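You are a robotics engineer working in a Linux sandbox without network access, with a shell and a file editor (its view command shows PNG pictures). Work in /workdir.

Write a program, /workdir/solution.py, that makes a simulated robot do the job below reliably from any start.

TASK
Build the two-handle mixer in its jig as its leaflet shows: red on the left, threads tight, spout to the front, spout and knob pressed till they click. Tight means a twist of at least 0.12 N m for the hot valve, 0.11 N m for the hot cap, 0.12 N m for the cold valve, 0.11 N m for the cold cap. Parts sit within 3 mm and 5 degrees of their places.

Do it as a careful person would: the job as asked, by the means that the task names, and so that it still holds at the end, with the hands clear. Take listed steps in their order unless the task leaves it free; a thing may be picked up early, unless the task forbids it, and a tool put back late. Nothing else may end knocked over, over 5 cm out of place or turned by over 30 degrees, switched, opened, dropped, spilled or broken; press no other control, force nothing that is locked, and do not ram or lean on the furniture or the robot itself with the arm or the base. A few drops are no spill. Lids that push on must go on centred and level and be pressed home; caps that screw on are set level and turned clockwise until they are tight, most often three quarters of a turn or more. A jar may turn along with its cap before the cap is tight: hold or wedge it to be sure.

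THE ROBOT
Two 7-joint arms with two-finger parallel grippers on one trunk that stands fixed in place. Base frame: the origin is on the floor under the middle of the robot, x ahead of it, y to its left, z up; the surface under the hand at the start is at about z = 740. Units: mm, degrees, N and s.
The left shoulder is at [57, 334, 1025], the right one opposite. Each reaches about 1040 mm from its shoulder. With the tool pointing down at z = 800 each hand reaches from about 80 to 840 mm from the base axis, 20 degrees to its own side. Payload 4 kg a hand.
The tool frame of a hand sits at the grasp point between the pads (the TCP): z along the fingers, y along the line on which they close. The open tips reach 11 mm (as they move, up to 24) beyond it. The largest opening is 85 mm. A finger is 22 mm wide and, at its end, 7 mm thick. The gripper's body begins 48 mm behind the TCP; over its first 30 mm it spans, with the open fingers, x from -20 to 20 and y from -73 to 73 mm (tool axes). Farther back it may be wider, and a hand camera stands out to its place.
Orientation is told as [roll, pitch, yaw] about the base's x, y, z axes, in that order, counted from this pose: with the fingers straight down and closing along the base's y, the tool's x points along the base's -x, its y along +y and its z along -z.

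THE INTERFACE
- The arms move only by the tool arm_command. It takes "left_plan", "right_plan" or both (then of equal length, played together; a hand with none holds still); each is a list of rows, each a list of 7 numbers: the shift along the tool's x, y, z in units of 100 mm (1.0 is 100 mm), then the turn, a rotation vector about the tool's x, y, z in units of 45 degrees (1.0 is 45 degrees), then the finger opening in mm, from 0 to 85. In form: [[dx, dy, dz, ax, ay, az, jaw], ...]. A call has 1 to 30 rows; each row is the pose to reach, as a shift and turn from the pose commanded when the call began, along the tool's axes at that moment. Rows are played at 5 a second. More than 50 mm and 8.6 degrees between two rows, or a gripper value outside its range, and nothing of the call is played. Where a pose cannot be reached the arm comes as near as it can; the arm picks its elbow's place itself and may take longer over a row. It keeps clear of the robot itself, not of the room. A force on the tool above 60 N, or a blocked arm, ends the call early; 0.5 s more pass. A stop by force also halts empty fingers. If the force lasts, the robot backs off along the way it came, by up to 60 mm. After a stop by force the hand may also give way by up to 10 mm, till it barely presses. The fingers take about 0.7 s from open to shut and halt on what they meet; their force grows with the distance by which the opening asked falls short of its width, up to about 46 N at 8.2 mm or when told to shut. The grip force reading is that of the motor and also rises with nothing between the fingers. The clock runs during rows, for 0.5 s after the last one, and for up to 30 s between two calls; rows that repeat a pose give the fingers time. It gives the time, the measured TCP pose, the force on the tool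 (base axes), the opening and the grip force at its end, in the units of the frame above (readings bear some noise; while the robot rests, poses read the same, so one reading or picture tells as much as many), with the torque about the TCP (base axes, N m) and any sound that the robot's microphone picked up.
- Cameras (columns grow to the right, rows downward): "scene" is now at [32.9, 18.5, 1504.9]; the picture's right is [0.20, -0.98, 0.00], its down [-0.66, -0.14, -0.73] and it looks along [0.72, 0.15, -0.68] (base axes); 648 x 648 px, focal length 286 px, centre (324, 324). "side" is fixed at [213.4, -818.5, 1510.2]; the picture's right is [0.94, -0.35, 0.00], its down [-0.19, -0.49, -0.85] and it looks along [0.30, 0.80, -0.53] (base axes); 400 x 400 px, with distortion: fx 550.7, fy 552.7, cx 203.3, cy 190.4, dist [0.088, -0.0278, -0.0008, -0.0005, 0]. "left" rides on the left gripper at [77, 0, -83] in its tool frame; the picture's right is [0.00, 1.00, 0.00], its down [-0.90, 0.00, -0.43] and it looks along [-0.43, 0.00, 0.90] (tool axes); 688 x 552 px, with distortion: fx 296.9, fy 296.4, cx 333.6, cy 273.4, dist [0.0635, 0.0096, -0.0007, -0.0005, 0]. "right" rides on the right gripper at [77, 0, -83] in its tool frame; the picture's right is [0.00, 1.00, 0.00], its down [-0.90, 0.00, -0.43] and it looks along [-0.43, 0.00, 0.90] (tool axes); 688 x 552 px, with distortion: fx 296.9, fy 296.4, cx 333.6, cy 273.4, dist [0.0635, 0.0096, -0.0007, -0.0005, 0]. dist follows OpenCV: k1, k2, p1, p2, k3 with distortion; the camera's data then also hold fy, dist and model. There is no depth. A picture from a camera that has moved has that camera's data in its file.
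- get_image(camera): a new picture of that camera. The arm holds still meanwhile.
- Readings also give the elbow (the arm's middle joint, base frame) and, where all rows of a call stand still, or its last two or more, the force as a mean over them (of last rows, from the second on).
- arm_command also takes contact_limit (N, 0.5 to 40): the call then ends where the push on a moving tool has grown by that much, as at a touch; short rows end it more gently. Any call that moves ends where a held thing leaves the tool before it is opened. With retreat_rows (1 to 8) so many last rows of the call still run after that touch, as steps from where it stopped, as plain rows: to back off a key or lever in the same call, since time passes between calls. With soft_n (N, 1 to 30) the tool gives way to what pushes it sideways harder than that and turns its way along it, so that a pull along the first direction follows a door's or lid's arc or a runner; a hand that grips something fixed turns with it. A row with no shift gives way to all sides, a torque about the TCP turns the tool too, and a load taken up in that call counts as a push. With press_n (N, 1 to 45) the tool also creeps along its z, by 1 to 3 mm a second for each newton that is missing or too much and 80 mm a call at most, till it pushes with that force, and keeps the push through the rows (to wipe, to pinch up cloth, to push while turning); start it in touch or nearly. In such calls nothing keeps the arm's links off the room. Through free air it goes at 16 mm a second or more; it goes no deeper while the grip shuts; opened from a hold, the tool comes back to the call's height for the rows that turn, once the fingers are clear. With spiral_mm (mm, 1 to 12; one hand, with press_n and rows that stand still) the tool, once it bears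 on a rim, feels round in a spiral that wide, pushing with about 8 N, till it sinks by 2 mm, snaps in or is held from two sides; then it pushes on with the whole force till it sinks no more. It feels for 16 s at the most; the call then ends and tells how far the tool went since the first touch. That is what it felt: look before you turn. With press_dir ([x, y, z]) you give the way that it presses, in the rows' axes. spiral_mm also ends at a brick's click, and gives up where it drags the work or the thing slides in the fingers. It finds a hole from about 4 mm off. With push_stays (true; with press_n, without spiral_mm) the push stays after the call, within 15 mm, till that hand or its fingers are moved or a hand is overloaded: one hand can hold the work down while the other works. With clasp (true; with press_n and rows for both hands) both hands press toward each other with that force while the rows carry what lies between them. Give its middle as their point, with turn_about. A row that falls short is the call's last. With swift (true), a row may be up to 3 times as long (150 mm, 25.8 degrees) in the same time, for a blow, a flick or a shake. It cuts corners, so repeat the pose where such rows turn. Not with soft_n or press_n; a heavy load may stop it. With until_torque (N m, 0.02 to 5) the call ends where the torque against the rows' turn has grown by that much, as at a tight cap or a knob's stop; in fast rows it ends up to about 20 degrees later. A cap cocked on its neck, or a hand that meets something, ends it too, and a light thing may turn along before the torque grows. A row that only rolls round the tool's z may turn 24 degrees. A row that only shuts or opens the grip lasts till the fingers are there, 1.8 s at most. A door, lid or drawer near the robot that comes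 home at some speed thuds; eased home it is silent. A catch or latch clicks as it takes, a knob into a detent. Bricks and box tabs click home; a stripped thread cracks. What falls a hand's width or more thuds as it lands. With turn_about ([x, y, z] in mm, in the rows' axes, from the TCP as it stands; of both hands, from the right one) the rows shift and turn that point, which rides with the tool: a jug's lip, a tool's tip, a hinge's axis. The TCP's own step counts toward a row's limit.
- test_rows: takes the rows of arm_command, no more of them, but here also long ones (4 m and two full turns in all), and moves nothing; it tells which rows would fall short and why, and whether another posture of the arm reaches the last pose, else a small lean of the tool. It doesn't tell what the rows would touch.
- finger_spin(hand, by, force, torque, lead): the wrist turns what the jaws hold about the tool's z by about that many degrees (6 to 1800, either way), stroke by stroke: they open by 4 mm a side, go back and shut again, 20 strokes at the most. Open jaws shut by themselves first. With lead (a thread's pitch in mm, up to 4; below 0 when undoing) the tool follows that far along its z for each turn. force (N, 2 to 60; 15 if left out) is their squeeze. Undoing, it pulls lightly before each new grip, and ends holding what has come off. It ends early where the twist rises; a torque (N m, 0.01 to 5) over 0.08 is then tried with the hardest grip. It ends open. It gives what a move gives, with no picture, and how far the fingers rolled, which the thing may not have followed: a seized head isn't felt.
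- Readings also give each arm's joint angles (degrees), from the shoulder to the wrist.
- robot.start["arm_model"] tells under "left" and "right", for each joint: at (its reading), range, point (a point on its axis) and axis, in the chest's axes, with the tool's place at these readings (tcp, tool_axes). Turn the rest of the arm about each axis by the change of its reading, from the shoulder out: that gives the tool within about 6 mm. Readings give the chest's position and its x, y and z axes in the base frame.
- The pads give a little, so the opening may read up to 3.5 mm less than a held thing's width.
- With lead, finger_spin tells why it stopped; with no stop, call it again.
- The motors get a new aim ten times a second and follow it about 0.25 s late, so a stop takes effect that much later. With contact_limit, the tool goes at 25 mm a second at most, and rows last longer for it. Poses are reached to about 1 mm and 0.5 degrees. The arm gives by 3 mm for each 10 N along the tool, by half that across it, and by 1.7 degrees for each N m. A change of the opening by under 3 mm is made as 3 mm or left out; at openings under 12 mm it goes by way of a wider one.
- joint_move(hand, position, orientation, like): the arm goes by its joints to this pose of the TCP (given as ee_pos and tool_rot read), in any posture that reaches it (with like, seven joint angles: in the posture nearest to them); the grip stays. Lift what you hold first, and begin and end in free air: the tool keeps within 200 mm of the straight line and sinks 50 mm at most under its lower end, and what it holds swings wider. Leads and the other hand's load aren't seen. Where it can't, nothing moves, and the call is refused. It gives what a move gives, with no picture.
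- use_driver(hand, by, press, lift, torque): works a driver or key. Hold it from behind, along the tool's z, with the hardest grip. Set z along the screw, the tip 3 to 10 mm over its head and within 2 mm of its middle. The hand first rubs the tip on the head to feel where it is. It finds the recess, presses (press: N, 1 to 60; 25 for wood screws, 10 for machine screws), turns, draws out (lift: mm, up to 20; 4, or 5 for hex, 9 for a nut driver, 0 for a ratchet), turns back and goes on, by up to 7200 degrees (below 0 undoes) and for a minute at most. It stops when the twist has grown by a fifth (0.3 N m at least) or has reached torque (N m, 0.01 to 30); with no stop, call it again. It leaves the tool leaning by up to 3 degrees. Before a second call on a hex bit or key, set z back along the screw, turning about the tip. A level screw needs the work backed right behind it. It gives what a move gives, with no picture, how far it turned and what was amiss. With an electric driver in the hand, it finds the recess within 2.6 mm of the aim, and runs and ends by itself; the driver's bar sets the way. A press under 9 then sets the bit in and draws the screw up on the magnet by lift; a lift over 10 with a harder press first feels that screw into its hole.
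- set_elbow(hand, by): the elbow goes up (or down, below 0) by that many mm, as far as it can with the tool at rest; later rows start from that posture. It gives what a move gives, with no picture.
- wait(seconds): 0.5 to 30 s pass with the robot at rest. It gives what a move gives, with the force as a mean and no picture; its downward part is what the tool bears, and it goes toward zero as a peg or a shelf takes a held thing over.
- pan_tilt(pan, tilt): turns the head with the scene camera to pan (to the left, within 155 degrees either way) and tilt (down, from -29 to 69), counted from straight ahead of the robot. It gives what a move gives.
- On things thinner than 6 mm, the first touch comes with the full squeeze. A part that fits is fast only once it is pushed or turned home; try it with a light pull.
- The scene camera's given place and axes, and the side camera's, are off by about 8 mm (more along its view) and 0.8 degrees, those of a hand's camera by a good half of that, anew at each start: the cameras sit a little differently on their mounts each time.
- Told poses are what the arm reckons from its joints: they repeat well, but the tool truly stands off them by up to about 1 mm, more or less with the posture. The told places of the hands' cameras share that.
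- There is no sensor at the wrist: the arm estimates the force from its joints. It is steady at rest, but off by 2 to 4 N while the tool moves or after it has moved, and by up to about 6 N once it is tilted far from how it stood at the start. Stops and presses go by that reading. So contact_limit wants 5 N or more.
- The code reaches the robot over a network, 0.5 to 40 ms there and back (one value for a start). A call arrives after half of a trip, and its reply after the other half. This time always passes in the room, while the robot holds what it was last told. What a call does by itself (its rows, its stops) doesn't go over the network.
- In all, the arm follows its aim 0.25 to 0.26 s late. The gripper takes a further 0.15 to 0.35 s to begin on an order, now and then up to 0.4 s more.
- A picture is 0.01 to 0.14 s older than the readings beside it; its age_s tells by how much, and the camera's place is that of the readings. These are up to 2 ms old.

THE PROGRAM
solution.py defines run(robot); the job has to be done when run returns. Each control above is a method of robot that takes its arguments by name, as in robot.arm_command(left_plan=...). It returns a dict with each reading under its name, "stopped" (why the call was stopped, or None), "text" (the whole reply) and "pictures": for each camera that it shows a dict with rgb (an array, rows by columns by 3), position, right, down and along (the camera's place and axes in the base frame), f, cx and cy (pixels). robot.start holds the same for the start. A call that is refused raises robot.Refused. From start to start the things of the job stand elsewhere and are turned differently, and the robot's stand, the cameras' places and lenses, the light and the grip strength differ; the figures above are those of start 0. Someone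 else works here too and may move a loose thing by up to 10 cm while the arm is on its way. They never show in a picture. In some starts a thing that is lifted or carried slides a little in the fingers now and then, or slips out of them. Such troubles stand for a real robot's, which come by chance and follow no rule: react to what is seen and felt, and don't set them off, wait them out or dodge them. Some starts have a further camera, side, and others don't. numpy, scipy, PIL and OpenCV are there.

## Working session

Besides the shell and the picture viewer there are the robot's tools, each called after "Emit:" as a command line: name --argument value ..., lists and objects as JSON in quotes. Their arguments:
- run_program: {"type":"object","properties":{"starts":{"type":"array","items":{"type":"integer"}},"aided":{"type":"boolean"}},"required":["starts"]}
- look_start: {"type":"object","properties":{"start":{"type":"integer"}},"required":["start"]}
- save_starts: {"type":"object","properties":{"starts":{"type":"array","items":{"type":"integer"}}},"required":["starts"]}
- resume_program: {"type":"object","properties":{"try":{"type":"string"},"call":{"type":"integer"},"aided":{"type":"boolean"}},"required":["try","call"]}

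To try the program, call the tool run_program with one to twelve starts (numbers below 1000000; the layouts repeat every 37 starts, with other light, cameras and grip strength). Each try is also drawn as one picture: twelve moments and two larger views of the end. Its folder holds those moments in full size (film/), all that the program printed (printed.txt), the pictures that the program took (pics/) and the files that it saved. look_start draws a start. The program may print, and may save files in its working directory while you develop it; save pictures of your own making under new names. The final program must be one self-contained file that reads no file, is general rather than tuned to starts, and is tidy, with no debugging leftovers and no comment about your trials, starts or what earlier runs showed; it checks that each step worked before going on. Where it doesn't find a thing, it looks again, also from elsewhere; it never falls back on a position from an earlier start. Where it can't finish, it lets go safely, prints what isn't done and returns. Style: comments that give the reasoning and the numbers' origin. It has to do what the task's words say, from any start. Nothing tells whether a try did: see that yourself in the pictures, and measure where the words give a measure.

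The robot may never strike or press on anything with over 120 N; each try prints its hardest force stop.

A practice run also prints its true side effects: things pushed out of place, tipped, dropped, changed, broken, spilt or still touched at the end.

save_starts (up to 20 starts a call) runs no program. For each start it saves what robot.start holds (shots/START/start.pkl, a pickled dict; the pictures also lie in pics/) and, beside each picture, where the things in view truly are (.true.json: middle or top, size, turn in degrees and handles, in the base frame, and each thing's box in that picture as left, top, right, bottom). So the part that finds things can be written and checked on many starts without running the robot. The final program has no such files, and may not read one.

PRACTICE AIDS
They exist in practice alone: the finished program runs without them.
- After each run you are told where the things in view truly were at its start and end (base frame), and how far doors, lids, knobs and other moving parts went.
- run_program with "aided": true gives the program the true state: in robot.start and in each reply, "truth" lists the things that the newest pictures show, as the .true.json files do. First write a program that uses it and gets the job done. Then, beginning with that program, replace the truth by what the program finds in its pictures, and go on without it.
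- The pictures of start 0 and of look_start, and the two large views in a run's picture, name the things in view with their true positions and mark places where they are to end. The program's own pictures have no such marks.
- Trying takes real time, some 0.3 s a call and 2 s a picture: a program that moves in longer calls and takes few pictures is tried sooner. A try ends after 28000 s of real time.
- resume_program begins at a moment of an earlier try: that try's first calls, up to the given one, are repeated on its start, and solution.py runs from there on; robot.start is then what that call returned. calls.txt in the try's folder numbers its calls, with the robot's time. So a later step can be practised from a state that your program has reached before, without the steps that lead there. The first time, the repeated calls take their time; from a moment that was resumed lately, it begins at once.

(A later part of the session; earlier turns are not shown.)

```bash
cd /workdir; cat src/a_base.py
```

```text
"""Builds the two-handle mixer in its jig, in the order of its leaflet.

1. The head's camera finds the board. Each hand's camera is then calibrated on the jig, and the
   parts are found by laying their shapes over its pictures.
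2. For each step, the arm and grasp are chosen that bring the part to its seat with the most room.
   The part is lowered by touch, let go, and looked at.
3. Valves and caps are turned till their threads stop them; knob and spout are pressed till the
   click is heard.
4. A step that goes wrong, as when a part is moved or slips, is tried again from a new look.
"""
import itertools
from contextlib import suppress
from functools import cache, cached_property
from typing import NamedTuple

import cv2
import numpy as np
from scipy import ndimage
from scipy.optimize import least_squares
from scipy.spatial import cKDTree
from scipy.spatial.transform import Rotation

# ------------------------------------------------------------------------------------------
# Geometry. Millimetres and degrees; a pose is a 4 x 4 matrix.
# ------------------------------------------------------------------------------------------
X, Y, Z = np.eye(3)


def unit(v):
    return v / (np.linalg.norm(v, axis=-1, keepdims=True) + 1e-12)


def shifted(x=0.0, y=0.0, z=0.0):
    pose = np.eye(4)
    pose[:3, 3] = x, y, z
    return pose


def turned(axis, degrees=1.0):
    """The turn by the rotation vector axis * degrees."""
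    pose = np.eye(4)
    pose[:3, :3] = cv2.Rodrigues(np.radians(np.asarray(axis, float) * degrees))[0]
    return pose


def turned_about(point, axis, degrees=1.0):
    return shifted(*point) @ turned(axis, degrees) @ shifted(*-np.asarray(point))


def spun(pose, turns):
    return [pose @ turned(Z, turn) for turn in turns]


def rotation_vector(pose):
    return np.degrees(cv2.Rodrigues(np.ascontiguousarray(pose[:3, :3]))[0].ravel())


def apply(pose, points):
    return np.asarray(points) @ pose[:3, :3].T + pose[:3, 3]


def angle(a, b):
    return np.degrees(np.arccos(min(max(a @ b / np.sqrt((a @ a) * (b @ b)), -1.0), 1.0)))


def swing(a, b):
    """The shortest turn that takes direction a to direction b."""
    return turned(unit(np.cross(a, b)), angle(a, b))


def heading(v):
    return np.degrees(np.arctan2(v[1], v[0]))


def towards(degrees):
    """The level direction with this heading."""
    return apply(turned(Z, degrees), X)


def wrap(degrees, period=360.0):
    return (degrees + period / 2) % period - period / 2


def tilt(pose):
    return angle(pose[:3, 2], Z)


inv = np.linalg.inv

# ------------------------------------------------------------------------------------------
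# Shapes. The sizes were measured in close pictures taken with a calibrated hand camera.
# ------------------------------------------------------------------------------------------
# PLAIN has no colour to go by; VAGUE has no edge sharp enough to fit either.
CHROME, BRASS, RED, BLUE, WHITE, WOOD, HOLE, LETTER, PLAIN, VAGUE = range(10)


def lathe(profile, material, place=np.eye(4), facets=36):
    """Rings of a turned solid. A profile point is (r, z) or (r, z, material from here on);
    r < 0 stands for a hexagon with that distance to its flats."""
    phi = np.arange(facets) * 360.0 / facets
    circle = np.stack([np.cos(np.radians(phi)), np.sin(np.radians(phi)), 0 * phi], 1)
    hexagon = circle / np.cos(np.radians(wrap(phi, 60)))[:, None]
    rings, materials = [], []
    for r, z, *change in profile:
        material = change[0] if change else material
        rings.append(apply(place, (circle * r if r >= 0 else hexagon * -r) + z * Z))
        materials.append(material)
    return rings, materials


def block(depth, width, bottom, top, material, corner=0.0, place=np.eye(4), hollow=0.0):
    """Rings of a box, with its upright corners rounded; the middle of its top may be left out."""
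    half = np.array([depth, width]) / 2
    corners = half * [[1, -1], [1, 1], [-1, 1], [-1, -1], [1, -1]]
    line = np.vstack([np.linspace(a, b, int(np.linalg.norm(b - a) / 4), endpoint=False)
                      for a, b in zip(corners, corners[1:])])
    if corner:
        core = np.clip(line, corner - half, half - corner)
        line = core + corner * unit(line - core)
    rings = [apply(place, np.c_[line * scale, np.full(len(line), z)])
             for scale, z in ((hollow, bottom), (1, bottom), (1, top), (hollow, top))]
    return rings, [material] * 4


class Shape:
    """A surface made of sheets of rings: its faces, its possible edges and its voxels."""

    VOXEL = 0.8

    def __init__(self, *sheets, opaque=True):
        faces, edges, self.grids, self.opaque = [], [], [], opaque
        for rings, materials in sheets:
            grid, paint = [rings[0]], []
            for a, b, material in zip(rings, rings[1:], materials):
                steps = int(np.ceil(np.linalg.norm(b - a, axis=1).max() / 3))
                grid += list(np.linspace(a, b, steps + 1)[1:])
                paint += [material] * steps
            grid = np.array(grid)
            self.grids.append(grid)
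            ahead = np.roll(grid, -1, 1)
            area = np.cross(ahead[:-1] - grid[1:], ahead[1:] - grid[:-1]) / 2
            normal = unit(area)
            paint = np.broadcast_to(np.array(paint)[:, None, None], normal.shape[:2] + (1,))
            middle = (grid[1:] + grid[:-1] + ahead[1:] + ahead[:-1]) / 4
            faces.append(np.dstack([middle, area, paint]).reshape(-1, 7))
            # Each edge with its ends, its two faces and their materials: round, then along.
            edges.append(np.dstack([grid[1:-1], ahead[1:-1], normal[:-1], normal[1:],
                                    paint[:-1], paint[1:]]).reshape(-1, 14))
            edges.append(np.dstack([grid[:-1], grid[1:], np.roll(normal, 1, 1), normal,
                                    paint, paint]).reshape(-1, 14))
        faces, edges = np.vstack(faces), np.vstack(edges)
        self.points, self.paint = faces[:, :3], faces[:, 6].astype(int)
        self.normals, self.areas = unit(faces[:, 3:6]), np.linalg.norm(faces[:, 3:6], axis=1)
        edges = edges[(edges[:, 12:] != VAGUE).any(1)]
        self.edge_points = (edges[:, :3] + edges[:, 3:6]) / 2
        self.edge_steps = edges[:, 3:6] - edges[:, :3]
        self.edge_faces = edges[:, 6:12].reshape(-1, 2, 3)
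        self.creased = ((self.edge_faces.prod(1).sum(1) < np.cos(np.radians(25)))
                        | (edges[:, 12] != edges[:, 13]) & (edges[:, 13] != LETTER))
        vertices = np.vstack([grid.reshape(-1, 3) for grid in self.grids])
        self.low, self.high = vertices.min(0), vertices.max(0)
        self.centre = (self.low + self.high) / 2
        self.radius = np.linalg.norm(vertices - self.centre, axis=1).max()
        # One vertex for each 2.5 mm cell is dense enough to test clearances.
        self.cloud = vertices[np.unique(np.round(vertices / 2.5), axis=0, return_index=True)[1]]
        self.sample = self.cloud[np.linspace(0, len(self.cloud) - 1, 48).astype(int)]

    @cached_property
    def voxels(self):
        solid = np.zeros(((self.high - self.low) / self.VOXEL).astype(int) + 4, bool)
        for grid in self.grids:
            closed = np.concatenate([grid, grid[:, :1]], 1).astype(np.float32)
            dense = cv2.resize(closed, None, fx=8, fy=6).reshape(-1, 3)
            solid[tuple(((dense - self.low) / self.VOXEL + 1.5).astype(int).T)] = True
        return ndimage.binary_fill_holes(solid)

    def hides(self, points, eye):
        """Which of the points (in the shape's frame) this solid hides from the eye."""
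        ray = unit(eye - points)
        with np.errstate(divide="ignore", invalid="ignore"):
            ends = np.stack([(self.low - points) / ray, (self.high - points) / ray])
        enter, leave = np.maximum(ends.min(0).max(1), 0.5), ends.max(0).min(1)
        hidden = (leave > enter) & self.opaque
        if hidden.any():
            steps = np.linspace(enter[hidden], leave[hidden], int(min(self.radius, 40)) + 10)
            cells = (points[hidden] + steps[..., None] * ray[hidden] - self.low) / self.VOXEL + 1.5
            hidden[hidden] = self.voxels[tuple(cells.astype(int).T)].any(1)
        return hidden

    def outline(self, eye):
        """Indices of the edges that show from the eye: creases and the silhouette."""
        facing = np.einsum("nij,nj->ni", self.edge_faces, eye - self.edge_points) > 0
        drawn = np.flatnonzero((facing[:, 0] != facing[:, 1]) | (facing[:, 0] & self.creased))
        lifted = self.edge_points[drawn] + 1.2 * unit(self.edge_faces[drawn].sum(1))
        return drawn[~self.hides(lifted, eye)]


def valve_shape(colour):
    return Shape(lathe([(0, 0), (8, 0), (9, 1), (9, 12), (-11, 12), (-11, 21, colour), (-11, 32),
                        (6.5, 32), (6.5, 37.7), (3.8, 37.7, BRASS), (3.8, 57), (2.6, 57),
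                        (2.6, 66.2), (1.8, 67), (0, 67)], BRASS))


def cap_shape(colour):
    return Shape(lathe([(0, 0), (3.3, 0, colour), (12, 0), (12, 13), (10.6, 15), (4, 15, LETTER),
                        (0, 15)], HOLE))


def handle_shape():
    hub = lathe([(4.3, 1.2), (5.5, 0), (11, 0), (11, 20), (5.5, 20), (4.3, 18.8), (4.3, 1.2)],
                CHROME)
    arm = [(0, 9), (3.5, 9)] + [(5.5 * np.sin(phi), 23.5 - 5.5 * np.cos(phi))
                                for phi in np.linspace(0.69, np.pi, 9)]
    return Shape(hub, *(lathe(arm, CHROME, shifted(z=10) @ turned(Z, spin) @ turned(Y, 90), 16)
                        for spin in (0, 90, 180, 270)))


def spout_stem():
    """Spigot, collar and riser."""
    return lathe([(0, 0), (8, 0), (9, 1), (9, 26, CHROME), (16, 26), (16, 29), (9, 37), (9, 113)],
                 BRASS, facets=24)


def spout_shape():
    """The stem on the z axis, a half circle towards x, and the nozzle."""
    rings, materials = spout_stem()
    tube = rings[-1]
    rings += [apply(turned_about((45, 0, 113), Y, bend), tube) for bend in range(6, 181, 6)]
    nozzle, _ = lathe([(9, 118), (10.7, 118), (10.7, 133), (0, 133)], CHROME,
                      turned_about((45, 0, 113), Y, 180), 24)
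    rings += nozzle
    return Shape((rings, materials + [CHROME] * (len(rings) - len(materials))))


def tube(x, y, outer, inner, bottom, top, material):
    return lathe([(inner, bottom), (outer, bottom), (outer, top), (inner, top), (inner, bottom)],
                 material, shifted(x, y))


TABLE_TOP = 740.0
# The work frame lies on the board's top, under the spout's hub; x points to the back.
BOARD_LOW, BOARD_HIGH = np.array([-120.0, -340.0]), np.array([200.0, 340.0])
BOARD_THICKNESS = 10.0
PORT_Y, PORT_TOP, PLATE_TOP, HUB_TOP = 51.0, 70.0, 56.0, 86.0
GUIDE_X, GUIDE_TOP = 34.0, 63.0
HOT_HOLDER, COLD_HOLDER = (-65.0, 140.0), (-65.0, -140.0)
ROD_STAND, SPOUT_STAND = (130.0, -150.0), (140.0, 140.0)
PEG_X, PEG_Y = 25.0, 160.0


def fixture_shapes():
    """What is fixed to the board: the body in its jig, and the parts' wooden holders."""
    def socket(x, y, outer, mouth, bore, top, material, sides):
        return lathe([(0, 38), (outer, 38, sides), (outer, top, material), (mouth, top, VAGUE),
                      (bore, top - mouth + bore), (bore, 40), (0, 40)], VAGUE, shifted(x, y))

    sheets = {
        "hot port": socket(0, PORT_Y, 14.5, 10.6, 9.5, PORT_TOP, BRASS, BRASS),
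        "cold port": socket(0, -PORT_Y, 14.5, 10.6, 9.5, PORT_TOP, BRASS, BRASS),
        "hot holder": tube(*HOT_HOLDER, 17, 9.5, 0, 13, WOOD),
        "cold holder": tube(*COLD_HOLDER, 17, 9.5, 0, 13, WOOD),
        "rod stand": tube(*ROD_STAND, 10, 3, 0, 24, WOOD),
        "spout stand": tube(*SPOUT_STAND, 17, 9.5, 0, 24, WOOD),
        "hub": socket(0, 0, 16, 10.7, 9.5, HUB_TOP, CHROME, VAGUE),
        "guide": socket(GUIDE_X, 0, 8, 4, 3.3, GUIDE_TOP, CHROME, VAGUE),
        "jig": block(50, 170, 0, 36, WOOD),
        "plate": block(51, 159, 36, PLATE_TOP, VAGUE, corner=14),
        "hot peg": tube(PEG_X, PEG_Y, 3.5, 0.1, 0, 12, VAGUE),
        "cold peg": tube(PEG_X, -PEG_Y, 3.5, 0.1, 0, 12, VAGUE),
    }
    return {name: Shape(sheet) for name, sheet in sheets.items()}


ROD_PROFILE = [(0, 0), (2.5, 0), (2.5, 81), (5, 81), (5, 85), (2.5, 85), (2.5, 94), (1.5, 95),
               (0, 95)]
SHAPES = {
    "hot valve": valve_shape(RED),
    "cold valve": valve_shape(BLUE),
    "shroud": Shape(lathe([(19.5, 0), (21.7, 0), (19, 32.3), (16, 38), (7, 38), (7, 36), (15, 36),
                           (17, 32), (19.5, 0)], CHROME)),
    "handle": handle_shape(),
    "hot cap": cap_shape(RED),
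    "cold cap": cap_shape(BLUE),
    "rod": Shape(lathe(ROD_PROFILE, CHROME, facets=20)),
    # Lying, the rod's flanks mirror the board, and all that shows is a bright streak.
    "lying rod": Shape(lathe(ROD_PROFILE, VAGUE, facets=20),
                       lathe([(0, 0.5), (1.6, 0.5), (1.6, 82), (2.8, 82), (2.8, 86.5), (1.6, 86.5),
                              (1.6, 93), (0, 93)], CHROME, facets=20), opaque=False),
    "knob": Shape(lathe([(0, 10), (2.8, 10), (2.8, 0), (7.5, 0), (7.5, 15.5), (4, 20), (0, 20)],
                        WHITE, facets=24)),
    "ring": Shape(lathe([(16.8, 1), (17.8, 0), (21, 0), (21, 16), (17.8, 16), (16.8, 15),
                         (16.8, 1)], CHROME, facets=48)),
    "spout": spout_shape(),
    "stem": Shape(spout_stem()),
}
FIXTURES = fixture_shapes()
BOARD = Shape(block(*BOARD_HIGH - BOARD_LOW, -BOARD_THICKNESS, 0, PLAIN, hollow=0.99,
                    place=shifted(*(BOARD_LOW + BOARD_HIGH) / 2)), opaque=False)
# The leaflet, 420 mm wide, leans back behind the board, up to 60 mm off its middle.
LEAFLET = np.array([(222 + 0.6 * z, y, z) for y in range(-270, 271, 10) for z in range(0, 270, 10)])


class Thing:
    """A shape at a pose. Its tag stays the same wherever it is put."""

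    def __init__(self, kind, pose, shape=None, tag=None):
        self.kind, self.pose, self.shape = kind, pose, shape or SHAPES[kind]
        self.tag = tag or object()

    def at(self, pose):
        return Thing(self.kind, pose, self.shape, self.tag)

    @property
    def centre(self):
        return apply(self.pose, self.shape.centre)

    @property
    def cloud(self):
        return apply(self.pose, self.shape.cloud)

    @property
    def sample(self):
        return apply(self.pose, self.shape.sample)


# ------------------------------------------------------------------------------------------
# The hand, in its tool frame, as measured in pictures taken by the other hand.
# ------------------------------------------------------------------------------------------
CAMERA_IN_TOOL, CAMERA_DOWN = np.array([77.0, 0.0, -83.0]), np.array([-0.9, 0.0, -0.43])
PAD_HALF_WIDTH = 11.0


def tip_reach(opening):
    """How far the tips stand beyond the TCP: the fingers swing on 57 mm links, which gives
    the stated 11 mm when open and 24 mm when nearly shut."""
    return np.sqrt(57.15 ** 2 - (opening / 2 - 5.4) ** 2) - 32.5


def hand_boxes(opening):
    """The hand as boxes [low, high] for y >= 0; the other half is their mirror image."""
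    y, tip = opening / 2, tip_reach(opening)
    return np.array([
        [(-11, y, tip - 38), (11, y + 7, tip)],                     # pad
        [(-9, y + 7, tip - 38), (9, y + 14.5, tip - 6)],            # finger behind the pad
        [(-14, y + 1, tip - 54), (14, y + 31, tip - 38)],           # knuckle
        [(-18, y * 0.7, -48), (18, min(y + 43, 76), tip - 54)],     # links
        [(-20, 0, -100), (20, min(y + 56, 76), -48)],               # palm
        [(-42, 0, -350), (42, 42, -98)],                            # wrist
        [(-56, 0, -120), (-30, 20, -83)],                           # plug
        [(30, 0, -128), (98, 14, -83)],                             # camera and its bracket
        [(30, 0, -168), (80, 47, -136)],                            # the arm's sensor head
    ], float)


def both_halves(boxes):
    mirrored = boxes.copy()
    mirrored[:, :, 1] = -boxes[:, ::-1, 1]
    return np.concatenate([boxes, mirrored])
```

```bash
cd /workdir; cat src/c_arm.py
```

```text
# ------------------------------------------------------------------------------------------
# The arms.
# ------------------------------------------------------------------------------------------
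FINGERS_DOWN = np.diag([-1.0, 1.0, -1.0, 1.0])
ROW_SHIFT, ROW_TURN, ROWS = 40.0, 8.0, 30  # a little inside the stated limits
OPEN = 85.0
FOLDED = 330.0  # from shoulder to wrist; any nearer, elbow and wrist come to their ends
LOWEST_ELBOW = 1030.0  # three rows may lower it by 150 mm, and it meets the table at 810
# The joints at the parking place, with the whole arm in one upright plane.
REST_POSTURE = np.array([-19, 2.5, 0, 115, 0, 62.5, 20])
TOUCH = 8.0  # N: twice the error of the force reading on a moving tool


class Trouble(Exception):
    """A step went otherwise than planned; it may be tried again."""


class Lost(Trouble):
    """A part was sought everywhere in vain."""


def tool_pose(position, camera_side, lean=(0.0, 0.0, 0.0)):
    """The fingers down and the camera towards a heading, then leant by a rotation vector."""
    return shifted(*position) @ turned(lean) @ turned(Z, camera_side + 180) @ FINGERS_DOWN


def side_and_lean(tool):
    lean = swing(-Z, tool[:3, 2])
    return heading(lean[:3, :3].T @ tool[:3, 0]), rotation_vector(lean)


def backed_off(tool, distance):
    return tool @ shifted(z=-distance)


def raised(pose, height):
    return shifted(z=height) @ pose


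class Arm:
    def __init__(self, robot, readings, name):
        self.robot, self.readings, self.name = robot, readings, name
        self.side = 1 if name == "left" else -1
        self.model = model = readings["arm_model"][name]
        shoulder, elbow, wrist = np.array(model["point"])[[1, 3, 5]]
        self.shoulder = shoulder + readings["chest position"]
        self.upper_arm, self.forearm, self.hand = np.linalg.norm(
            [elbow - shoulder, wrist - elbow, model["tcp"] - wrist], axis=1)
        self.stretch = self.upper_arm + self.forearm - 14  # a straight elbow stalls the arm
        self.mount, self.mount_doubt = np.eye(4), 6.0  # the camera's error, till it is known
        self.aim, self.jaw = self.pose, OPEN  # what the arm was told last; rows count from there
        self.at_work = False  # from a grip till the next move away
        self.parking = tool_pose((340, 430 * self.side, 990), 0)  # out of the other arm's way

    def call(self, control, **arguments):
        try:
            reply = getattr(self.robot, control)(**arguments)
        except self.robot.Refused as refusal:
            raise Trouble(f"a call was refused: {refusal}") from None
        self.readings.update(reply)
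        if any(line.startswith("heard") and ("snap" in line or "click" in line)
               for line in reply["text"].splitlines()):
            self.readings["clicked"] = True
        return reply

    def reading(self, name):
        return np.array(self.readings[f"{self.name}_{name}"], float)

    @property
    def gap(self):
        return float(self.reading("finger_gap"))

    @property
    def pose(self):
        roll, pitch, yaw = self.reading("tool_rot")
        return (shifted(*self.reading("ee_pos")) @ turned(Z, yaw) @ turned(Y, pitch)
                @ turned(X, roll) @ FINGERS_DOWN)

    def look(self):
        return View(self.call("get_image", camera=self.name)["pictures"][self.name], self)

    # What the arm can reach.
    def span(self, tool):
        """From the shoulder to the wrist."""
        return tool[:3, 3] - self.hand * tool[:3, 2] - self.shoulder

    def roll(self, tool):
        """About the last joint's angle: 0 with the camera on the side away from the shoulder."""
        return wrap(side_and_lean(tool)[0] - heading(self.span(tool)))

    def effort(self, tool):
        """0 for an easy pose, about 1 close to a limit, infinite beyond."""
        span, fingers = self.span(tool), tool[:3, 2]
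        length, lean = np.linalg.norm(span), angle(fingers, -Z)
        if not FOLDED < length < self.stretch or lean > 92 or span[0] < 120:
            return np.inf
        out = span / length
        along = (self.upper_arm ** 2 - self.forearm ** 2 + length ** 2) / (2 * length)
        aside = np.sqrt(self.upper_arm ** 2 - along ** 2)

        def elbow(side):
            return along * out + aside * unit(side - side @ out * out)

        # The arm tends to swing its elbow to the side opposite to where the fingers point, and
        # can't raise it from there unless the wrist is bent well backward.
        swung = elbow(-fingers)
        backward = angle(span - swung, out) - angle(fingers, out)
        sag = -swung[2] if backward < 25 else -np.inf
        near = 1 + np.array([(length - self.stretch) / 40, (sag - 15) / 100,
                             (angle(span - elbow(Z), fingers) - 110) / 20,  # joint 6 ends at 117
                             (abs(self.roll(tool)) - 155 + lean / 3) / 60])  # joint 7 at 175
        return np.inf if near.max() > 1 else float((np.maximum(near, 0) ** 2).sum())

    def within_reach(self, tool):
        """The pose, moved level to or from the shoulder as far as the arm's length asks."""
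        span = self.span(tool)
        level = span * [1, 1, 0]
        length = np.clip(np.linalg.norm(span), FOLDED, self.stretch)
        return shifted(*unit(level) * np.sqrt(max(length ** 2 - span[2] ** 2, 0)) - level) @ tool

    def way(self, start, goal, step=ROW_SHIFT):
        """Poses from start to goal, the wrist rolling the way round that its last joint can."""
        (side, lean), (goal_side, goal_lean) = side_and_lean(start), side_and_lean(goal)
        twist = wrap(goal_side - side)
        roll = self.roll(start)
        if abs(roll) > 150:  # which end of its range the joint is at, only the reading tells
            roll = -self.side * self.reading("joint angles")[6]
        roll += twist + wrap(heading(self.span(start)) - heading(self.span(goal)))
        if abs(roll - self.roll(goal)) > 180 and abs(twist) > 10:
            twist -= 360 * np.sign(roll - self.roll(goal))
        shift = goal[:3, 3] - start[:3, 3]
        count = int(max(np.linalg.norm(shift) / step,
                        (abs(twist) + np.linalg.norm(goal_lean - lean)) / ROW_TURN)) + 1
        return [tool_pose(start[:3, 3] + t * shift, side + t * twist, lean + t * (goal_lean - lean))
                for t in np.arange(1, count + 1) / count]

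    # Moves.
    def play(self, poses, **options):
        """Go through the poses. Returns why the arm stopped early, or None."""
        if np.linalg.norm(rotation_vector(inv(self.aim) @ poses[0])) > ROW_TURN + 0.3:
            poses = [*self.way(self.aim, poses[0]), *poses[1:]]
        for first in range(0, len(poses), ROWS):
            steps = [inv(self.aim) @ pose for pose in poses[first:first + ROWS]]
            rows = [[*(step[:3, 3] / 100).tolist(), *(rotation_vector(step) / 45).tolist(),
                     float(self.jaw)] for step in steps]
            reply = self.call("arm_command", **{f"{self.name}_plan": rows}, **options)
            stopped = reply["stopped"]
            if not stopped and "out of reach" in reply["text"]:
                stopped = "out of reach"
            self.note_aim(self.aim @ steps[-1], stopped or "press_n" in options)
            if "left the tool" in (stopped or ""):
                raise Trouble("the part slipped out of the fingers")
            if stopped:
                return stopped
        return None

    def note_aim(self, told, changed):
        """The tool ends at random within about 1 mm of its aim, so the readings correct the
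        reckoned aim only little by little, unless the call has changed it. They don't while
        the fingers are at work: a fixed part draws the tool off an aim that stays as it was."""
        off = inv(told) @ self.pose
        shift, turn = off[:3, 3], rotation_vector(off)
        astray = np.linalg.norm(shift) > 2.5 or np.linalg.norm(turn) > 1.5
        share = 1 if changed else 0 if self.at_work else 1 if astray else 0.25
        self.aim = told @ shifted(*share * shift) @ turned(turn, share)

    def follow(self, poses):
        stopped = self.play(poses)
        if stopped:
            raise Trouble(f"the {self.name} arm stopped: {stopped}")

    def move(self, goal, step=ROW_SHIFT):
        self.at_work = False
        self.follow(self.way(self.aim, goal, step))

    def sweep(self, poses):
        """Go through poses in free air. A hand that leans far draws the elbow down to the table,
        so it goes a few rows at a time and the elbow is raised in between."""
        legs = itertools.pairwise([self.aim] + [self.within_reach(pose) for pose in poses])
        poses = [pose for leg in legs for pose in self.way(*leg, ROW_SHIFT + 5)]
        for leaning, run in itertools.groupby(poses, lambda pose: angle(pose[:3, 2], -Z) > 50):
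            for rows in itertools.batched(run, 3 if leaning else ROWS):
                self.follow(rows)
                if self.reading("elbow")[2] < LOWEST_ELBOW:
                    self.call("set_elbow", hand=self.name, by=120)

    @property
    def contorted(self):
        """Whether the shoulder or the wrist is bent backward, or the forearm is turned over."""
        _, shoulder, _, _, forearm, wrist, _ = self.reading("joint angles")
        return shoulder < -10 or wrist < 0 or abs(forearm) > 100

    @property
    def parked(self):
        """The upper arm stands upright there, so joints 1 and 3 are free to turn against each
        other; by 50 degrees that does no harm."""
        return (np.linalg.norm((self.pose - self.parking)[:3, 3]) < 30
                and np.abs(self.reading("joint angles") - REST_POSTURE).max() < 50)

    def tool_at(self, joints):
        """The tool's pose at these joint angles, by the arm's model."""
        model = self.model
        chest, tool = shifted(*self.readings["chest position"]), shifted(*model["tcp"])
        tool[:3, :3] = np.transpose(model["tool_axes"])
        turns = map(turned_about, model["point"], model["axis"], joints - model["at"])
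        return np.linalg.multi_dot([chest, *turns, tool])

    def unwind(self):
        """Go by the joints into the rest posture, no lower than the parking place. The robot
        refuses a move that swings the tool far, so this is done by bits of different sizes."""
        for most in (60, 60, 60, 360, 30, 30) * 3:
            if self.parked:
                return
            joints = self.reading("joint angles")
            joints += (REST_POSTURE - joints) * min(most / np.abs(REST_POSTURE - joints).max(), 1)
            tool = self.tool_at(joints)
            tool[2, 3] = max(tool[2, 3], self.parking[2, 3])
            turn = Rotation.from_matrix((tool @ FINGERS_DOWN)[:3, :3]).as_euler("xyz", degrees=True)
            with suppress(Trouble):
                self.call("joint_move", hand=self.name, position=tool[:3, 3].tolist(),
                          orientation=turn.tolist(), like=joints.tolist())
            self.aim = self.pose
        raise Trouble(f"the {self.name} arm can't get back to its parking place")

    def feel(self, goal):
        """Go slowly towards the goal till something is touched. Returns how far short it ends.
        The force reading may end the move in free air, so a touch has to repeat."""
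        direction = unit(goal[:3, 3] - self.aim[:3, 3])
        for _ in range(6):
            before = self.pose[:3, 3]
            stopped = self.play(self.way(self.aim, goal, 10), contact_limit=TOUCH)
            if not stopped or direction @ (self.pose[:3, 3] - before) < 1.0:
                break
        return direction @ (goal[:3, 3] - self.pose[:3, 3])

    def grip(self, jaw):
        self.jaw, self.at_work = min(jaw, OPEN), True
        self.play([self.aim])

    @property
    def push(self):
        return self.reading("ft_force")[2]

    @property
    def bending(self):
        """How far the tool gives way, upward and outward, for each newton that it pushes down
        with (as read off the told poses under load)."""
        return 0.55 * Z + 0.17 * unit(self.span(self.aim) * [1, 1, 0])

    @property
    def downward(self):
        return (self.aim[:3, :3].T @ -Z).tolist()

    def press(self, force, point):
        """Push straight down with this force for a moment. The rows keep the fingertips over the
        point while the arm bends, so that they don't drag the part sideways."""
        tips = apply(self.pose, tip_reach(self.gap) * Z)
        back = (point - tips - (force - self.push) * self.bending) * [1, 1, 0]
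        rows = [shifted(*back * (1 - 0.7 ** k) / (1 - 0.7 ** 6)) @ self.aim for k in range(1, 7)]
        return self.play(rows, press_n=force, press_dir=self.downward)

    def spiral(self):
        self.play([self.aim] * 6, press_n=12, press_dir=self.downward, spiral_mm=4)

    def ease(self, at_rest):
        """Take the push off, lest the arm spring forward when the fingers open. at_rest: the
        push that was read in free air."""
        for _ in range(3):
            if self.push - at_rest > 4:
                self.move(shifted(*(self.push - at_rest) * self.bending) @ self.aim, 5)
                self.aim = self.pose
```

```bash
cd /workdir; cat src/g_steps.py; sed -n 1,260p src/h_job.py
```

```text
# ------------------------------------------------------------------------------------------
# The leaflet's steps. Heights are those of a part's lower end above the board.
# ------------------------------------------------------------------------------------------
class Step(NamedTuple):
    name: str
    kind: str
    x: float
    y: float
    home: float          # its height in the end
    entry: float         # the top of what it goes into, onto or past
    proud: float = 0.0   # how far above home it comes to rest before it is screwed or pressed
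    pitch: float = 0.0   # of its thread
    clicks: bool = False


ROD_FOOT = 39.5
STEPS = [
    Step("hot valve", "hot valve", 0, PORT_Y, 58, PORT_TOP, 4.5, 1.5),
    Step("cold valve", "cold valve", 0, -PORT_Y, 58, PORT_TOP, 4.5, 1.5),
    Step("hot shroud", "shroud", 0, PORT_Y, PLATE_TOP, 125),
    Step("cold shroud", "shroud", 0, -PORT_Y, PLATE_TOP, 125),
    Step("hot handle", "handle", 0, PORT_Y, 96, 125),
    Step("cold handle", "handle", 0, -PORT_Y, 96, 125),
    Step("hot cap", "hot cap", 0, PORT_Y, 116, 125, 3.1, 1.0),
    Step("cold cap", "cold cap", 0, -PORT_Y, 116, 125, 3.1, 1.0),
    Step("rod", "rod", GUIDE_X, 0, ROD_FOOT, GUIDE_TOP),
    Step("knob", "knob", GUIDE_X, 0, 126, 134.5, 1.5, clicks=True),
    Step("ring", "ring", 0, 0, PLATE_TOP, 112),
    Step("spout", "spout", 0, 0, 59.5, HUB_TOP, 1.5, clicks=True),
]
ROD = next(step for step in STEPS if step.kind == "rod")
HOVER = 10.0  # above the entry
# The rod has play in its guide: it stands upright, or leans about this point by up to 2.5 degrees.
ROD_PIVOT, ROD_LEAN = np.array([GUIDE_X, 0, 51]), 2.5
SPOUT_TOP_GRIP = Grip(18, 18, 101, 125, slant=30, play=16)  # the pads reach into the bend


def seat_berths(step, scene):
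    """The seat, in all the turns that the hand may have there. The handles' arms end square to
    the body. Ring and rod may slide down the last bit, as the fingers have little room there."""
    seat = scene.work @ shifted(step.x, step.y, step.home + step.proud)
    first, stride = {"handle": (45, 90), "ring": (0, 5)}.get(step.kind, (0, 10))
    turns = range(first, 360, stride)
    drops = {"ring": (0, 6, 12, 18), "rod": (0, 5, 10)}.get(step.kind, (0,))
    return Berths([frame for drop in drops for frame in spun(raised(seat, drop), turns)],
                  np.repeat(drops, len(turns)) / 10, step.entry + HOVER - step.home - step.proud,
                  -scene.work[:3, 0] if step.kind == "spout" else None)


def free_spots(scene, part):
    """The handiest point on the board with room for the part and the fingers, and another."""
    grid = np.mgrid[-80:121:20, -300:301:20, :1].reshape(3, -1).T
    edge = np.minimum(grid[:, :2] - BOARD_LOW, BOARD_HIGH - grid[:, :2]).min(1)
    spots = apply(scene.work, grid)
    room = np.minimum(cKDTree(scene.obstacles(part)[:, :2]).query(spots[:, :2])[0], edge + 15)
    cost = (np.maximum(part.shape.radius + 35 - room, 0) * 20 + 2 * grid[:, 0]
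            + np.abs(spots[:, 1]))
    spots = spots[np.argsort(cost)]
    return spots[0], next(spot for spot in spots if np.linalg.norm(spot - spots[0]) > 120)


def rest_berths(scene, part):
    """Ways to set the part down at a free spot: upright if it stands so, else on its side."""
    middle = shifted(z=-part.shape.centre[2])
    radius = part.shape.high[1]
    lies = [(shifted(z=radius) @ ON_SIDE @ turned(Z, turn) @ middle, 2) for turn in (0, 180)]
    if part.kind in ("shroud", "handle", "hot cap", "cold cap", "knob", "ring"):
        lies = lies * (part.kind != "handle") + [(UPRIGHT, 0)]
    options = [(shifted(*spot) @ turned(Z, turn) @ lie, cost + extra) for lie, cost in lies
               for extra, spot in enumerate(free_spots(scene, part)) for turn in range(0, 360, 30)]
    return Berths(*zip(*options), LIFT)


def plan_step(arms, scene, part, step, takers):
    """A plan by which one of the takers brings the part to its seat, and True; or else to where
    it can be taken better, and False. The plan is None if they can't get at the part."""
    seat = seat_berths(step, scene)
    plan = plan_move(takers, scene, part, seat)
    if plan:
        return plan, True
    rest = rest_berths(scene, part)
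    for _ in range(0 if step.kind == "spout" else 5):  # the spout doesn't lie as it is put
        plan = plan_move(takers, scene, part, rest)
        if not plan:
            break
        if plan_move(arms, scene, part.at(plan.put @ inv(plan.take) @ part.pose), seat):
            return plan, False
        rest.costs = rest.costs + [3 * (angle(frame[:3, 2], plan.put[:3, 2]) < 40)
                                   for frame in rest.frames]
    fetches = (plan_fetch(takers, scene, part, free_spots(scene, part), skew)
               for skew in (0, 25, -25, 45, -45))
    return next(filter(None, fetches), None), False


def plan_turning(arms, scene, part, grip, start_turns, multiple, most):
    """The arm, its grasp in the part's frame and the longest clockwise stroke that it can make,
    as a multiple of so many degrees. The stroke may begin at any of the start turns."""
    points = scene.obstacles(part)
    points = points[np.linalg.norm(points - part.centre, axis=1) < 250]
    part_points = points[np.linalg.norm(points - part.centre, axis=1) < 40]
    options = []
    for slant in (0, 5, -5, 10, -10, 15, -15, 20, -20, 30, -30):
        roomy = [(cost + crowding(scene, part_points, part.pose @ grasp, grip, 1), grasp)
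                 for cost, grasp in grasps(grip, slant)]
        grasp_cost, grasp = min(roomy, key=lambda pair: pair[0])
        tools = np.array(spun(part.pose, range(0, 360, 10))) @ grasp
        free = np.array([crowding(scene, points, tool, grip, 1) < np.inf for tool in tools])
        for arm in arms:
            efforts = np.array([max(arm.effort(tool), arm.effort(backed_off(tool, APPROACH)))
                                for tool in tools])
            for start in start_turns:
                order = (start // 10 - np.arange(most // 10 + 1)) % 36
                count = np.cumprod((free & (efforts < 1.1))[order]).sum()
                stroke = 10 * (count - 1) // multiple * multiple
                if stroke >= 30:
                    options.append((grasp_cost + efforts[order[:count]].mean() + abs(slant) / 20
                                    + 1.5 * most / stroke, arm, turned(Z, start) @ grasp, stroke))
    if not options:
        raise Trouble(f"the hands can't get at the {part.kind}")
    return min(options, key=lambda option: option[0])[1:]


def plan_knob_touch(arms, scene, knob, top, level):
    """The arm, and its pose with the shut fingers on the knob's top. If they have to lie level,
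    that is with their ends or, where the arm is too short for that, with their side."""
    points, boxes, tools = scene.obstacles(knob), hand_boxes(0), []
    for side in range(0, 360, 15):
        axis = np.cross(towards(side), Z)
        tools += [backed_off(tool_pose(top, side), tip_reach(0)),
                  tool_pose(top, side, 90 * axis) @ shifted(PAD_HALF_WIDTH, 0, 8 - tip_reach(0))]
        for lean, roll in itertools.product(() if level else (20, 35, 50, 65), range(0, 360, 90)):
            tool = tool_pose(top, side + roll, lean * axis)
            corners = apply(tool, box_corners(both_halves(boxes[:1])))
            lowest = corners[corners[:, 2] < corners[:, 2].min() + 0.1].mean(0)
            tools.append(shifted(*top - lowest) @ tool)
    options = []
    for arm, tool in itertools.product(arms, tools):
        cost = strain(arm, tool, LIFT)
        if cost < np.inf:
            room = min(hand_clearance(raised(tool, up), boxes, points) for up in (0, LIFT))
            options += [(cost + 4 / room, arm, tool)] if room > 1 else []
    if not options:
        raise Trouble("the hands can't get at the knob")
    return min(options, key=lambda option: option[0])[1:]


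def plan_spout_press(arms, scene, spout, poses):
    """The arm and its grasp on the top of the riser, good for the spout at both poses."""
    points, grip, options = scene.obstacles(spout), SPOUT_TOP_GRIP, []
    for slant, flip in itertools.product(range(-20, 21, 5), (0, 180)):
        flipped = ((cost, turned(Z, flip) @ grasp) for cost, grasp in grasps(grip, slant))
        good = (pair for pair in flipped if spares(spout.at(np.eye(4)), pair[1], grip))
        for (cost, grasp), arm in itertools.product(itertools.islice(good, 1), arms):
            cost += sum(strain(arm, tool, 1) + crowding(scene, points, tool, grip, 1)
                        for tool in np.array(poses) @ grasp)
            options.append((cost + abs(slant) / 10, arm, grasp))
    cost, arm, grasp = min(options, key=lambda option: option[0])
    if cost == np.inf:
        raise Trouble("the hands can't get at the spout")
    return arm, grasp


# ------------------------------------------------------------------------------------------
# The job.
# ------------------------------------------------------------------------------------------
ATTEMPTS = 12
# Where the hands look for parts, in the work frame: the first five cover the board.
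LOOKOUTS = [(-90, 250), (90, 250), (-110, 0), (-90, -250), (90, -250),
            (55, 45), (55, -45), (150, 0), (-260, 150), (-260, -150),
            (-100, 450), (-100, -450), (100, 450), (100, -450)]
TWIST = 0.35  # N m: the torque reading wanders by up to 0.3 while the wrist turns


class Job:
    def __init__(self, robot):
        self.readings = dict(robot.start)
        self.arms = [Arm(robot, self.readings, name) for name in ("left", "right")]
        self.scene = None
        self.busy = None      # the arm that isn't parked
        self.load = None      # what it holds, in the tool's frame
        self.origin = None    # the tool's pose and the grip with which that was taken
        self.last_seen = {}   # where each kind of part went missing
        self.trying = []      # the poses at which the present attempt has looked, taken and put
        self.turned = {}      # how far each threaded part has been turned
        self.fast = set()     # the parts that are tight or have clicked
        self.done = []

    @property
    def held(self):
        """What the hand holds, in the base frame, as a list of one or none."""
        return [self.load.at(self.busy.pose @ self.load.pose)] if self.load else []

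    # Getting about.
    def go(self, arm, tool):
        if self.busy is not arm or (arm.contorted and not self.load):
            self.park()
        self.busy = arm
        travel(arm, self.scene, tool, self.load)

    def park(self):
        """The arm's posture depends on the way it came: its elbow drifts outward over time, and a
        hand that has leant far may come back with its wrist bent the wrong way round."""
        arm = self.busy
        if not arm:
            return
        try:
            travel(arm, self.scene, arm.parking)
        except Trouble:  # a move by the joints may sink 50 mm, so it begins over everything
            high = raised(arm.aim, HIGHEST_WAY - arm.aim[2, 3])
            arm.play(arm.way(arm.aim, arm.within_reach(high)))
        if not arm.parked: print("unwind", arm.name)  # DEV
        arm.unwind()
        self.busy = None

    def look_at(self, point, distance, count, arms=None, subject=None):
        views = []
        stops = viewpoints(arms or self.arms, self.scene, point, distance, count, subject)
        for arm, tool in sorted(stops, key=lambda stop: stop[0].roll(stop[1])):
            if self.busy is not arm:
                self.park()
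            arm.jaw = OPEN
            self.go(arm, tool)
            self.trying.append(tool)
            views.append(arm.look())
        return views

    def look_closely(self, thing, arm=None):
        """Two views from near by, taken with this arm if it can."""
        where = thing.centre, 45 + thing.shape.radius, 2
        return (arm and self.look_at(*where, [arm], thing)) or self.look_at(*where, None, thing)

    # Finding things.
    def survey(self):
        """Find the board with the head, then calibrate each hand's camera on it and look for
        the parts."""
        for arm in self.arms:
            arm.move(arm.parking)
            arm.unwind()
        for pan, nod in ((0, 42), (20, 36), (-20, 36), (0, 55)):
            self.arms[0].call("pan_tilt", pan=pan, tilt=nod)
            picture = self.arms[0].call("get_image", camera="scene")["pictures"]["scene"]
            work = find_board(View(picture))
            if work is None:
                continue
            self.scene = scene = Scene(work)
            views = []
            for arm in self.arms:
                own = self.look_at(apply(scene.work, PORT_TOP * Z), 130, 5, [arm])
                for x, y in LOOKOUTS[:5]:
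                    if (y + 1) * arm.side > 0:
                        own += self.look_at(apply(scene.work, (x, y, 0)), 200, 2, [arm])
                fit = calibrate(arm, scene, own)
                print("calibrated", arm.name, round(fit, 2), scene.work[:3, 3])  # DEV
                if fit < 0.45:  # a true fit gives 0.55 or more
                    break
                views += own
            else:
                search(self.missing(), scene, views)
                print("missing", self.missing())  # DEV
                return
            self.park()
        raise Trouble("the board wasn't found")

    def missing(self):
        kinds = [step.kind for step in STEPS if step.name not in self.scene.mounted]
        for thing in self.scene.loose:
            kinds.remove(thing.kind)
        return kinds

    def lose(self, part, point):
        self.scene.loose = [thing for thing in self.scene.loose if thing.tag is not part.tag]
        self.last_seen[part.kind] = point

    def find(self, step):
        """The part for the step. An unknown one is sought where it was last, then all over."""
        scene, views = self.scene, []
        last = self.last_seen.get(step.kind, scene.work[:3, 3]) * [1, 1, 0] + scene.work[2, 3] * Z
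        places = sorted(apply(scene.work, np.c_[LOOKOUTS, np.zeros(len(LOOKOUTS))]),
                        key=lambda place: np.linalg.norm(place - last))
        for place, count in [(last, 3)] + [(place, 2) for place in places]:
            if step.kind not in self.missing():
                break
            # A ring stands in for whatever may lie there, to get views past the body.
            stand_in = Thing("ring", shifted(*place))
            views = views[-5:] + self.look_at(place, 190, count, None, stand_in)
            for thing in list(scene.loose):
                near = views_of(thing.sample, views, scene.things(thing), 3)
                if (len(near) > 1
                        and likeness(refine(thing, near), near, scene.things()) < LIKELY / 2):
                    self.lose(thing, thing.centre)
            self.seek_on_seat(step, views)
            if step.name in scene.mounted:
                return None
            search(self.missing(), scene, views)
        parts = [thing for thing in scene.loose if thing.kind == step.kind]
        if not parts:
            scene.mirages = []
            raise Lost(f"the {step.name} wasn't found")
        seat = apply(scene.work, (step.x, step.y, step.home))
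        return min(parts, key=lambda part: np.linalg.norm((part.centre - seat)[:2]))

    def seated(self, step):
        """The step's mounted part, in the base frame."""
        return self.scene.placed(self.scene.mounted[step.name])[0]

    def on_seat(self, step, views, heights):
        """The step's part fitted over its seat from these heights above home, how far above home
        it is, and its likeness."""
        scene, others = self.scene, self.scene.things() + self.held
        part = self.seated(step) if step.name in scene.mounted else Thing(step.kind, None)
        leans = [np.eye(4)]
        if step.kind in ("rod", "knob"):
            leans += [turned_about(ROD_PIVOT, towards(side), ROD_LEAN)
                      for side in range(0, 360, 45)]
        poses = [scene.work @ lean @ shifted(step.x, step.y, step.home + height) @ spin
                 for lean in leans for height in heights
                 for spin in spins(step.kind, PERIOD.get(step.kind, 0))]
        play = 0.5 if step.kind in ("rod", "knob", "spout") else 0.1
        rise = 0.3 if step.kind == "rod" else 2
        spread = play, play, rise, 2 * play, 2 * play, 5
        part = best_fit(part, poses, views, others, spread=spread)
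        return part, part.pose[2, 3] - scene.work[2, 3] - step.home, likeness(part, views, others)

    def seek_on_seat(self, step, views):
        """A part that was let go over its seat may have got there, or be stuck on the way."""
        seat = Thing(step.kind, self.scene.work @ shifted(step.x, step.y, step.home))
        views = views_of(seat.sample[seat.sample[:, 2] > seat.centre[2]], views, [], 3)
        if len(views) > 1:
            heights = np.arange(0, step.entry - step.home + 3, 3)
            part, height, score = self.on_seat(step, views, heights)
            if score > 1.2 * LIKELY and height < step.proud + 2:
                self.mount(step, part)
            elif score > 1.2 * LIKELY:
                self.scene.loose.append(part)

    def mount(self, step, part):
        """Note the part as sitting on its seat. Only rod, knob and spout have play to lean."""
        seen = inv(self.scene.work) @ part.pose
        height = step.home + step.proud * (step.name not in self.fast)
        pose = shifted(step.x, step.y, height) @ turned(Z, heading(seen[:3, 0]))
        if step.kind in ("rod", "knob"):
            top = apply(seen, part.shape.high[2] * Z)
            lean = turned_about(ROD_PIVOT, rotation_vector(swing(Z, top - ROD_PIVOT)))
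            pose = lean @ pose
            if step.kind == "knob":
                self.scene.mounted["rod"].pose = lean @ shifted(step.x, step.y, ROD_FOOT)
        elif step.kind == "spout":
            pose = raised(seen, height - seen[2, 3])
        self.scene.mounted[step.name] = part.at(pose)

    def measure(self, step, views=None):
        """Refit a mounted part, from near by if the views leave a doubt. Returns how far above
        home it is."""
        for views in (views, None):
            views = views or self.look_closely(self.seated(step))
            track(self.scene, views)
            part, height, score = self.on_seat(step, views, {0, step.proud})
            print("measure", step.name, round(height, 1), round(score, 2), "off", apply(inv(self.scene.work), part.centre)[:2] - (step.x, step.y), "yaw", round(heading(part.pose[:3, 0]), 1), self.scene.work[:2, 3])  # DEV
            if score > 0.7 * LIKELY and height < step.proud + 2.5:
                self.mount(step, part)
                return height
        del self.scene.mounted[step.name]
        self.lose(part, part.centre)
        raise Trouble(f"the {step.name} isn't on its seat")

    # Carrying.
    def bring(self, step, part):
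        """Take the part to its seat, or to where it can be taken better."""
        scene = self.scene
        plan, _ = plan_step(self.arms, scene, part, step, self.arms)
        views = self.look_closely(part, plan and plan.arm)
        self.last_seen.setdefault(part.kind, part.centre)
        part = relocate(part, scene, views)
        if not part:
            raise Trouble(f"the {step.name} isn't where it was")
        # The arm that has looked shares its errors with the pictures, so it has the first turn.
        for arm in sorted(self.arms, key=lambda arm: arm is not self.busy):
            plan, direct = plan_step(self.arms, scene, part, step, [arm])
            if plan:
                break
        else:
            scene.loose.remove(part)
            scene.mirages.append(part)
            raise Trouble(f"the hands can't get at the {step.name}")
        print("plan", step.name, direct, arm.name, round(plan.cost, 1), part.centre, round(tilt(part.pose)), "lean", round(angle((plan.take @ plan.grasp)[:3, 2], -Z)), round(angle((plan.put @ plan.grasp)[:3, 2], -Z)))  # DEV
        goal = self.pick(part, plan, views)
        if direct:
            self.come_forward(arm)
            self.insert(step, plan, goal)
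        else:
            self.set_down(arm, plan.put @ plan.grasp, plan.grip)

    def reach_in(self, arm, tool):
        """The last of the way to a grasp. A touch just short of it is the table under the tips."""
        self.trying.append(tool)
        arm.move(backed_off(tool, 22))
        short = arm.feel(tool)
        if short > 3.5:
            raise Trouble("something is in the fingers' way")
        if short > 1.2:
            arm.move(backed_off(arm.aim, 1))

    @staticmethod
    def grasp(arm, grip, name, jaw=0):
        arm.grip(jaw)
        if not grip.narrow - 3.5 < arm.gap < grip.wide + 2:  # the pads give by up to 3.5 mm
            raise Trouble(f"the {name} isn't between the fingers")

    def let_go(self, arm, grip):
        """Open well clear of the part, as far as its neighbours allow, and back away. Pads that
        spring open give it a twist, so they first ease off in steps. The gripper makes no step
        under 3 mm, and none at an opening under 12."""
        points = self.scene.obstacles()
        for more in (-1, 3.6, 3.6) if arm.gap > 13 else ():
            arm.grip(arm.gap + more)

        def roomy(boxes):
            return floor_clearance(self.scene, arm.pose, boxes) > 2 and all(
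                hand_clearance(backed_off(arm.pose, back), boxes[:4], points) > 5
                for back in (0, 15, 30, APPROACH))
```

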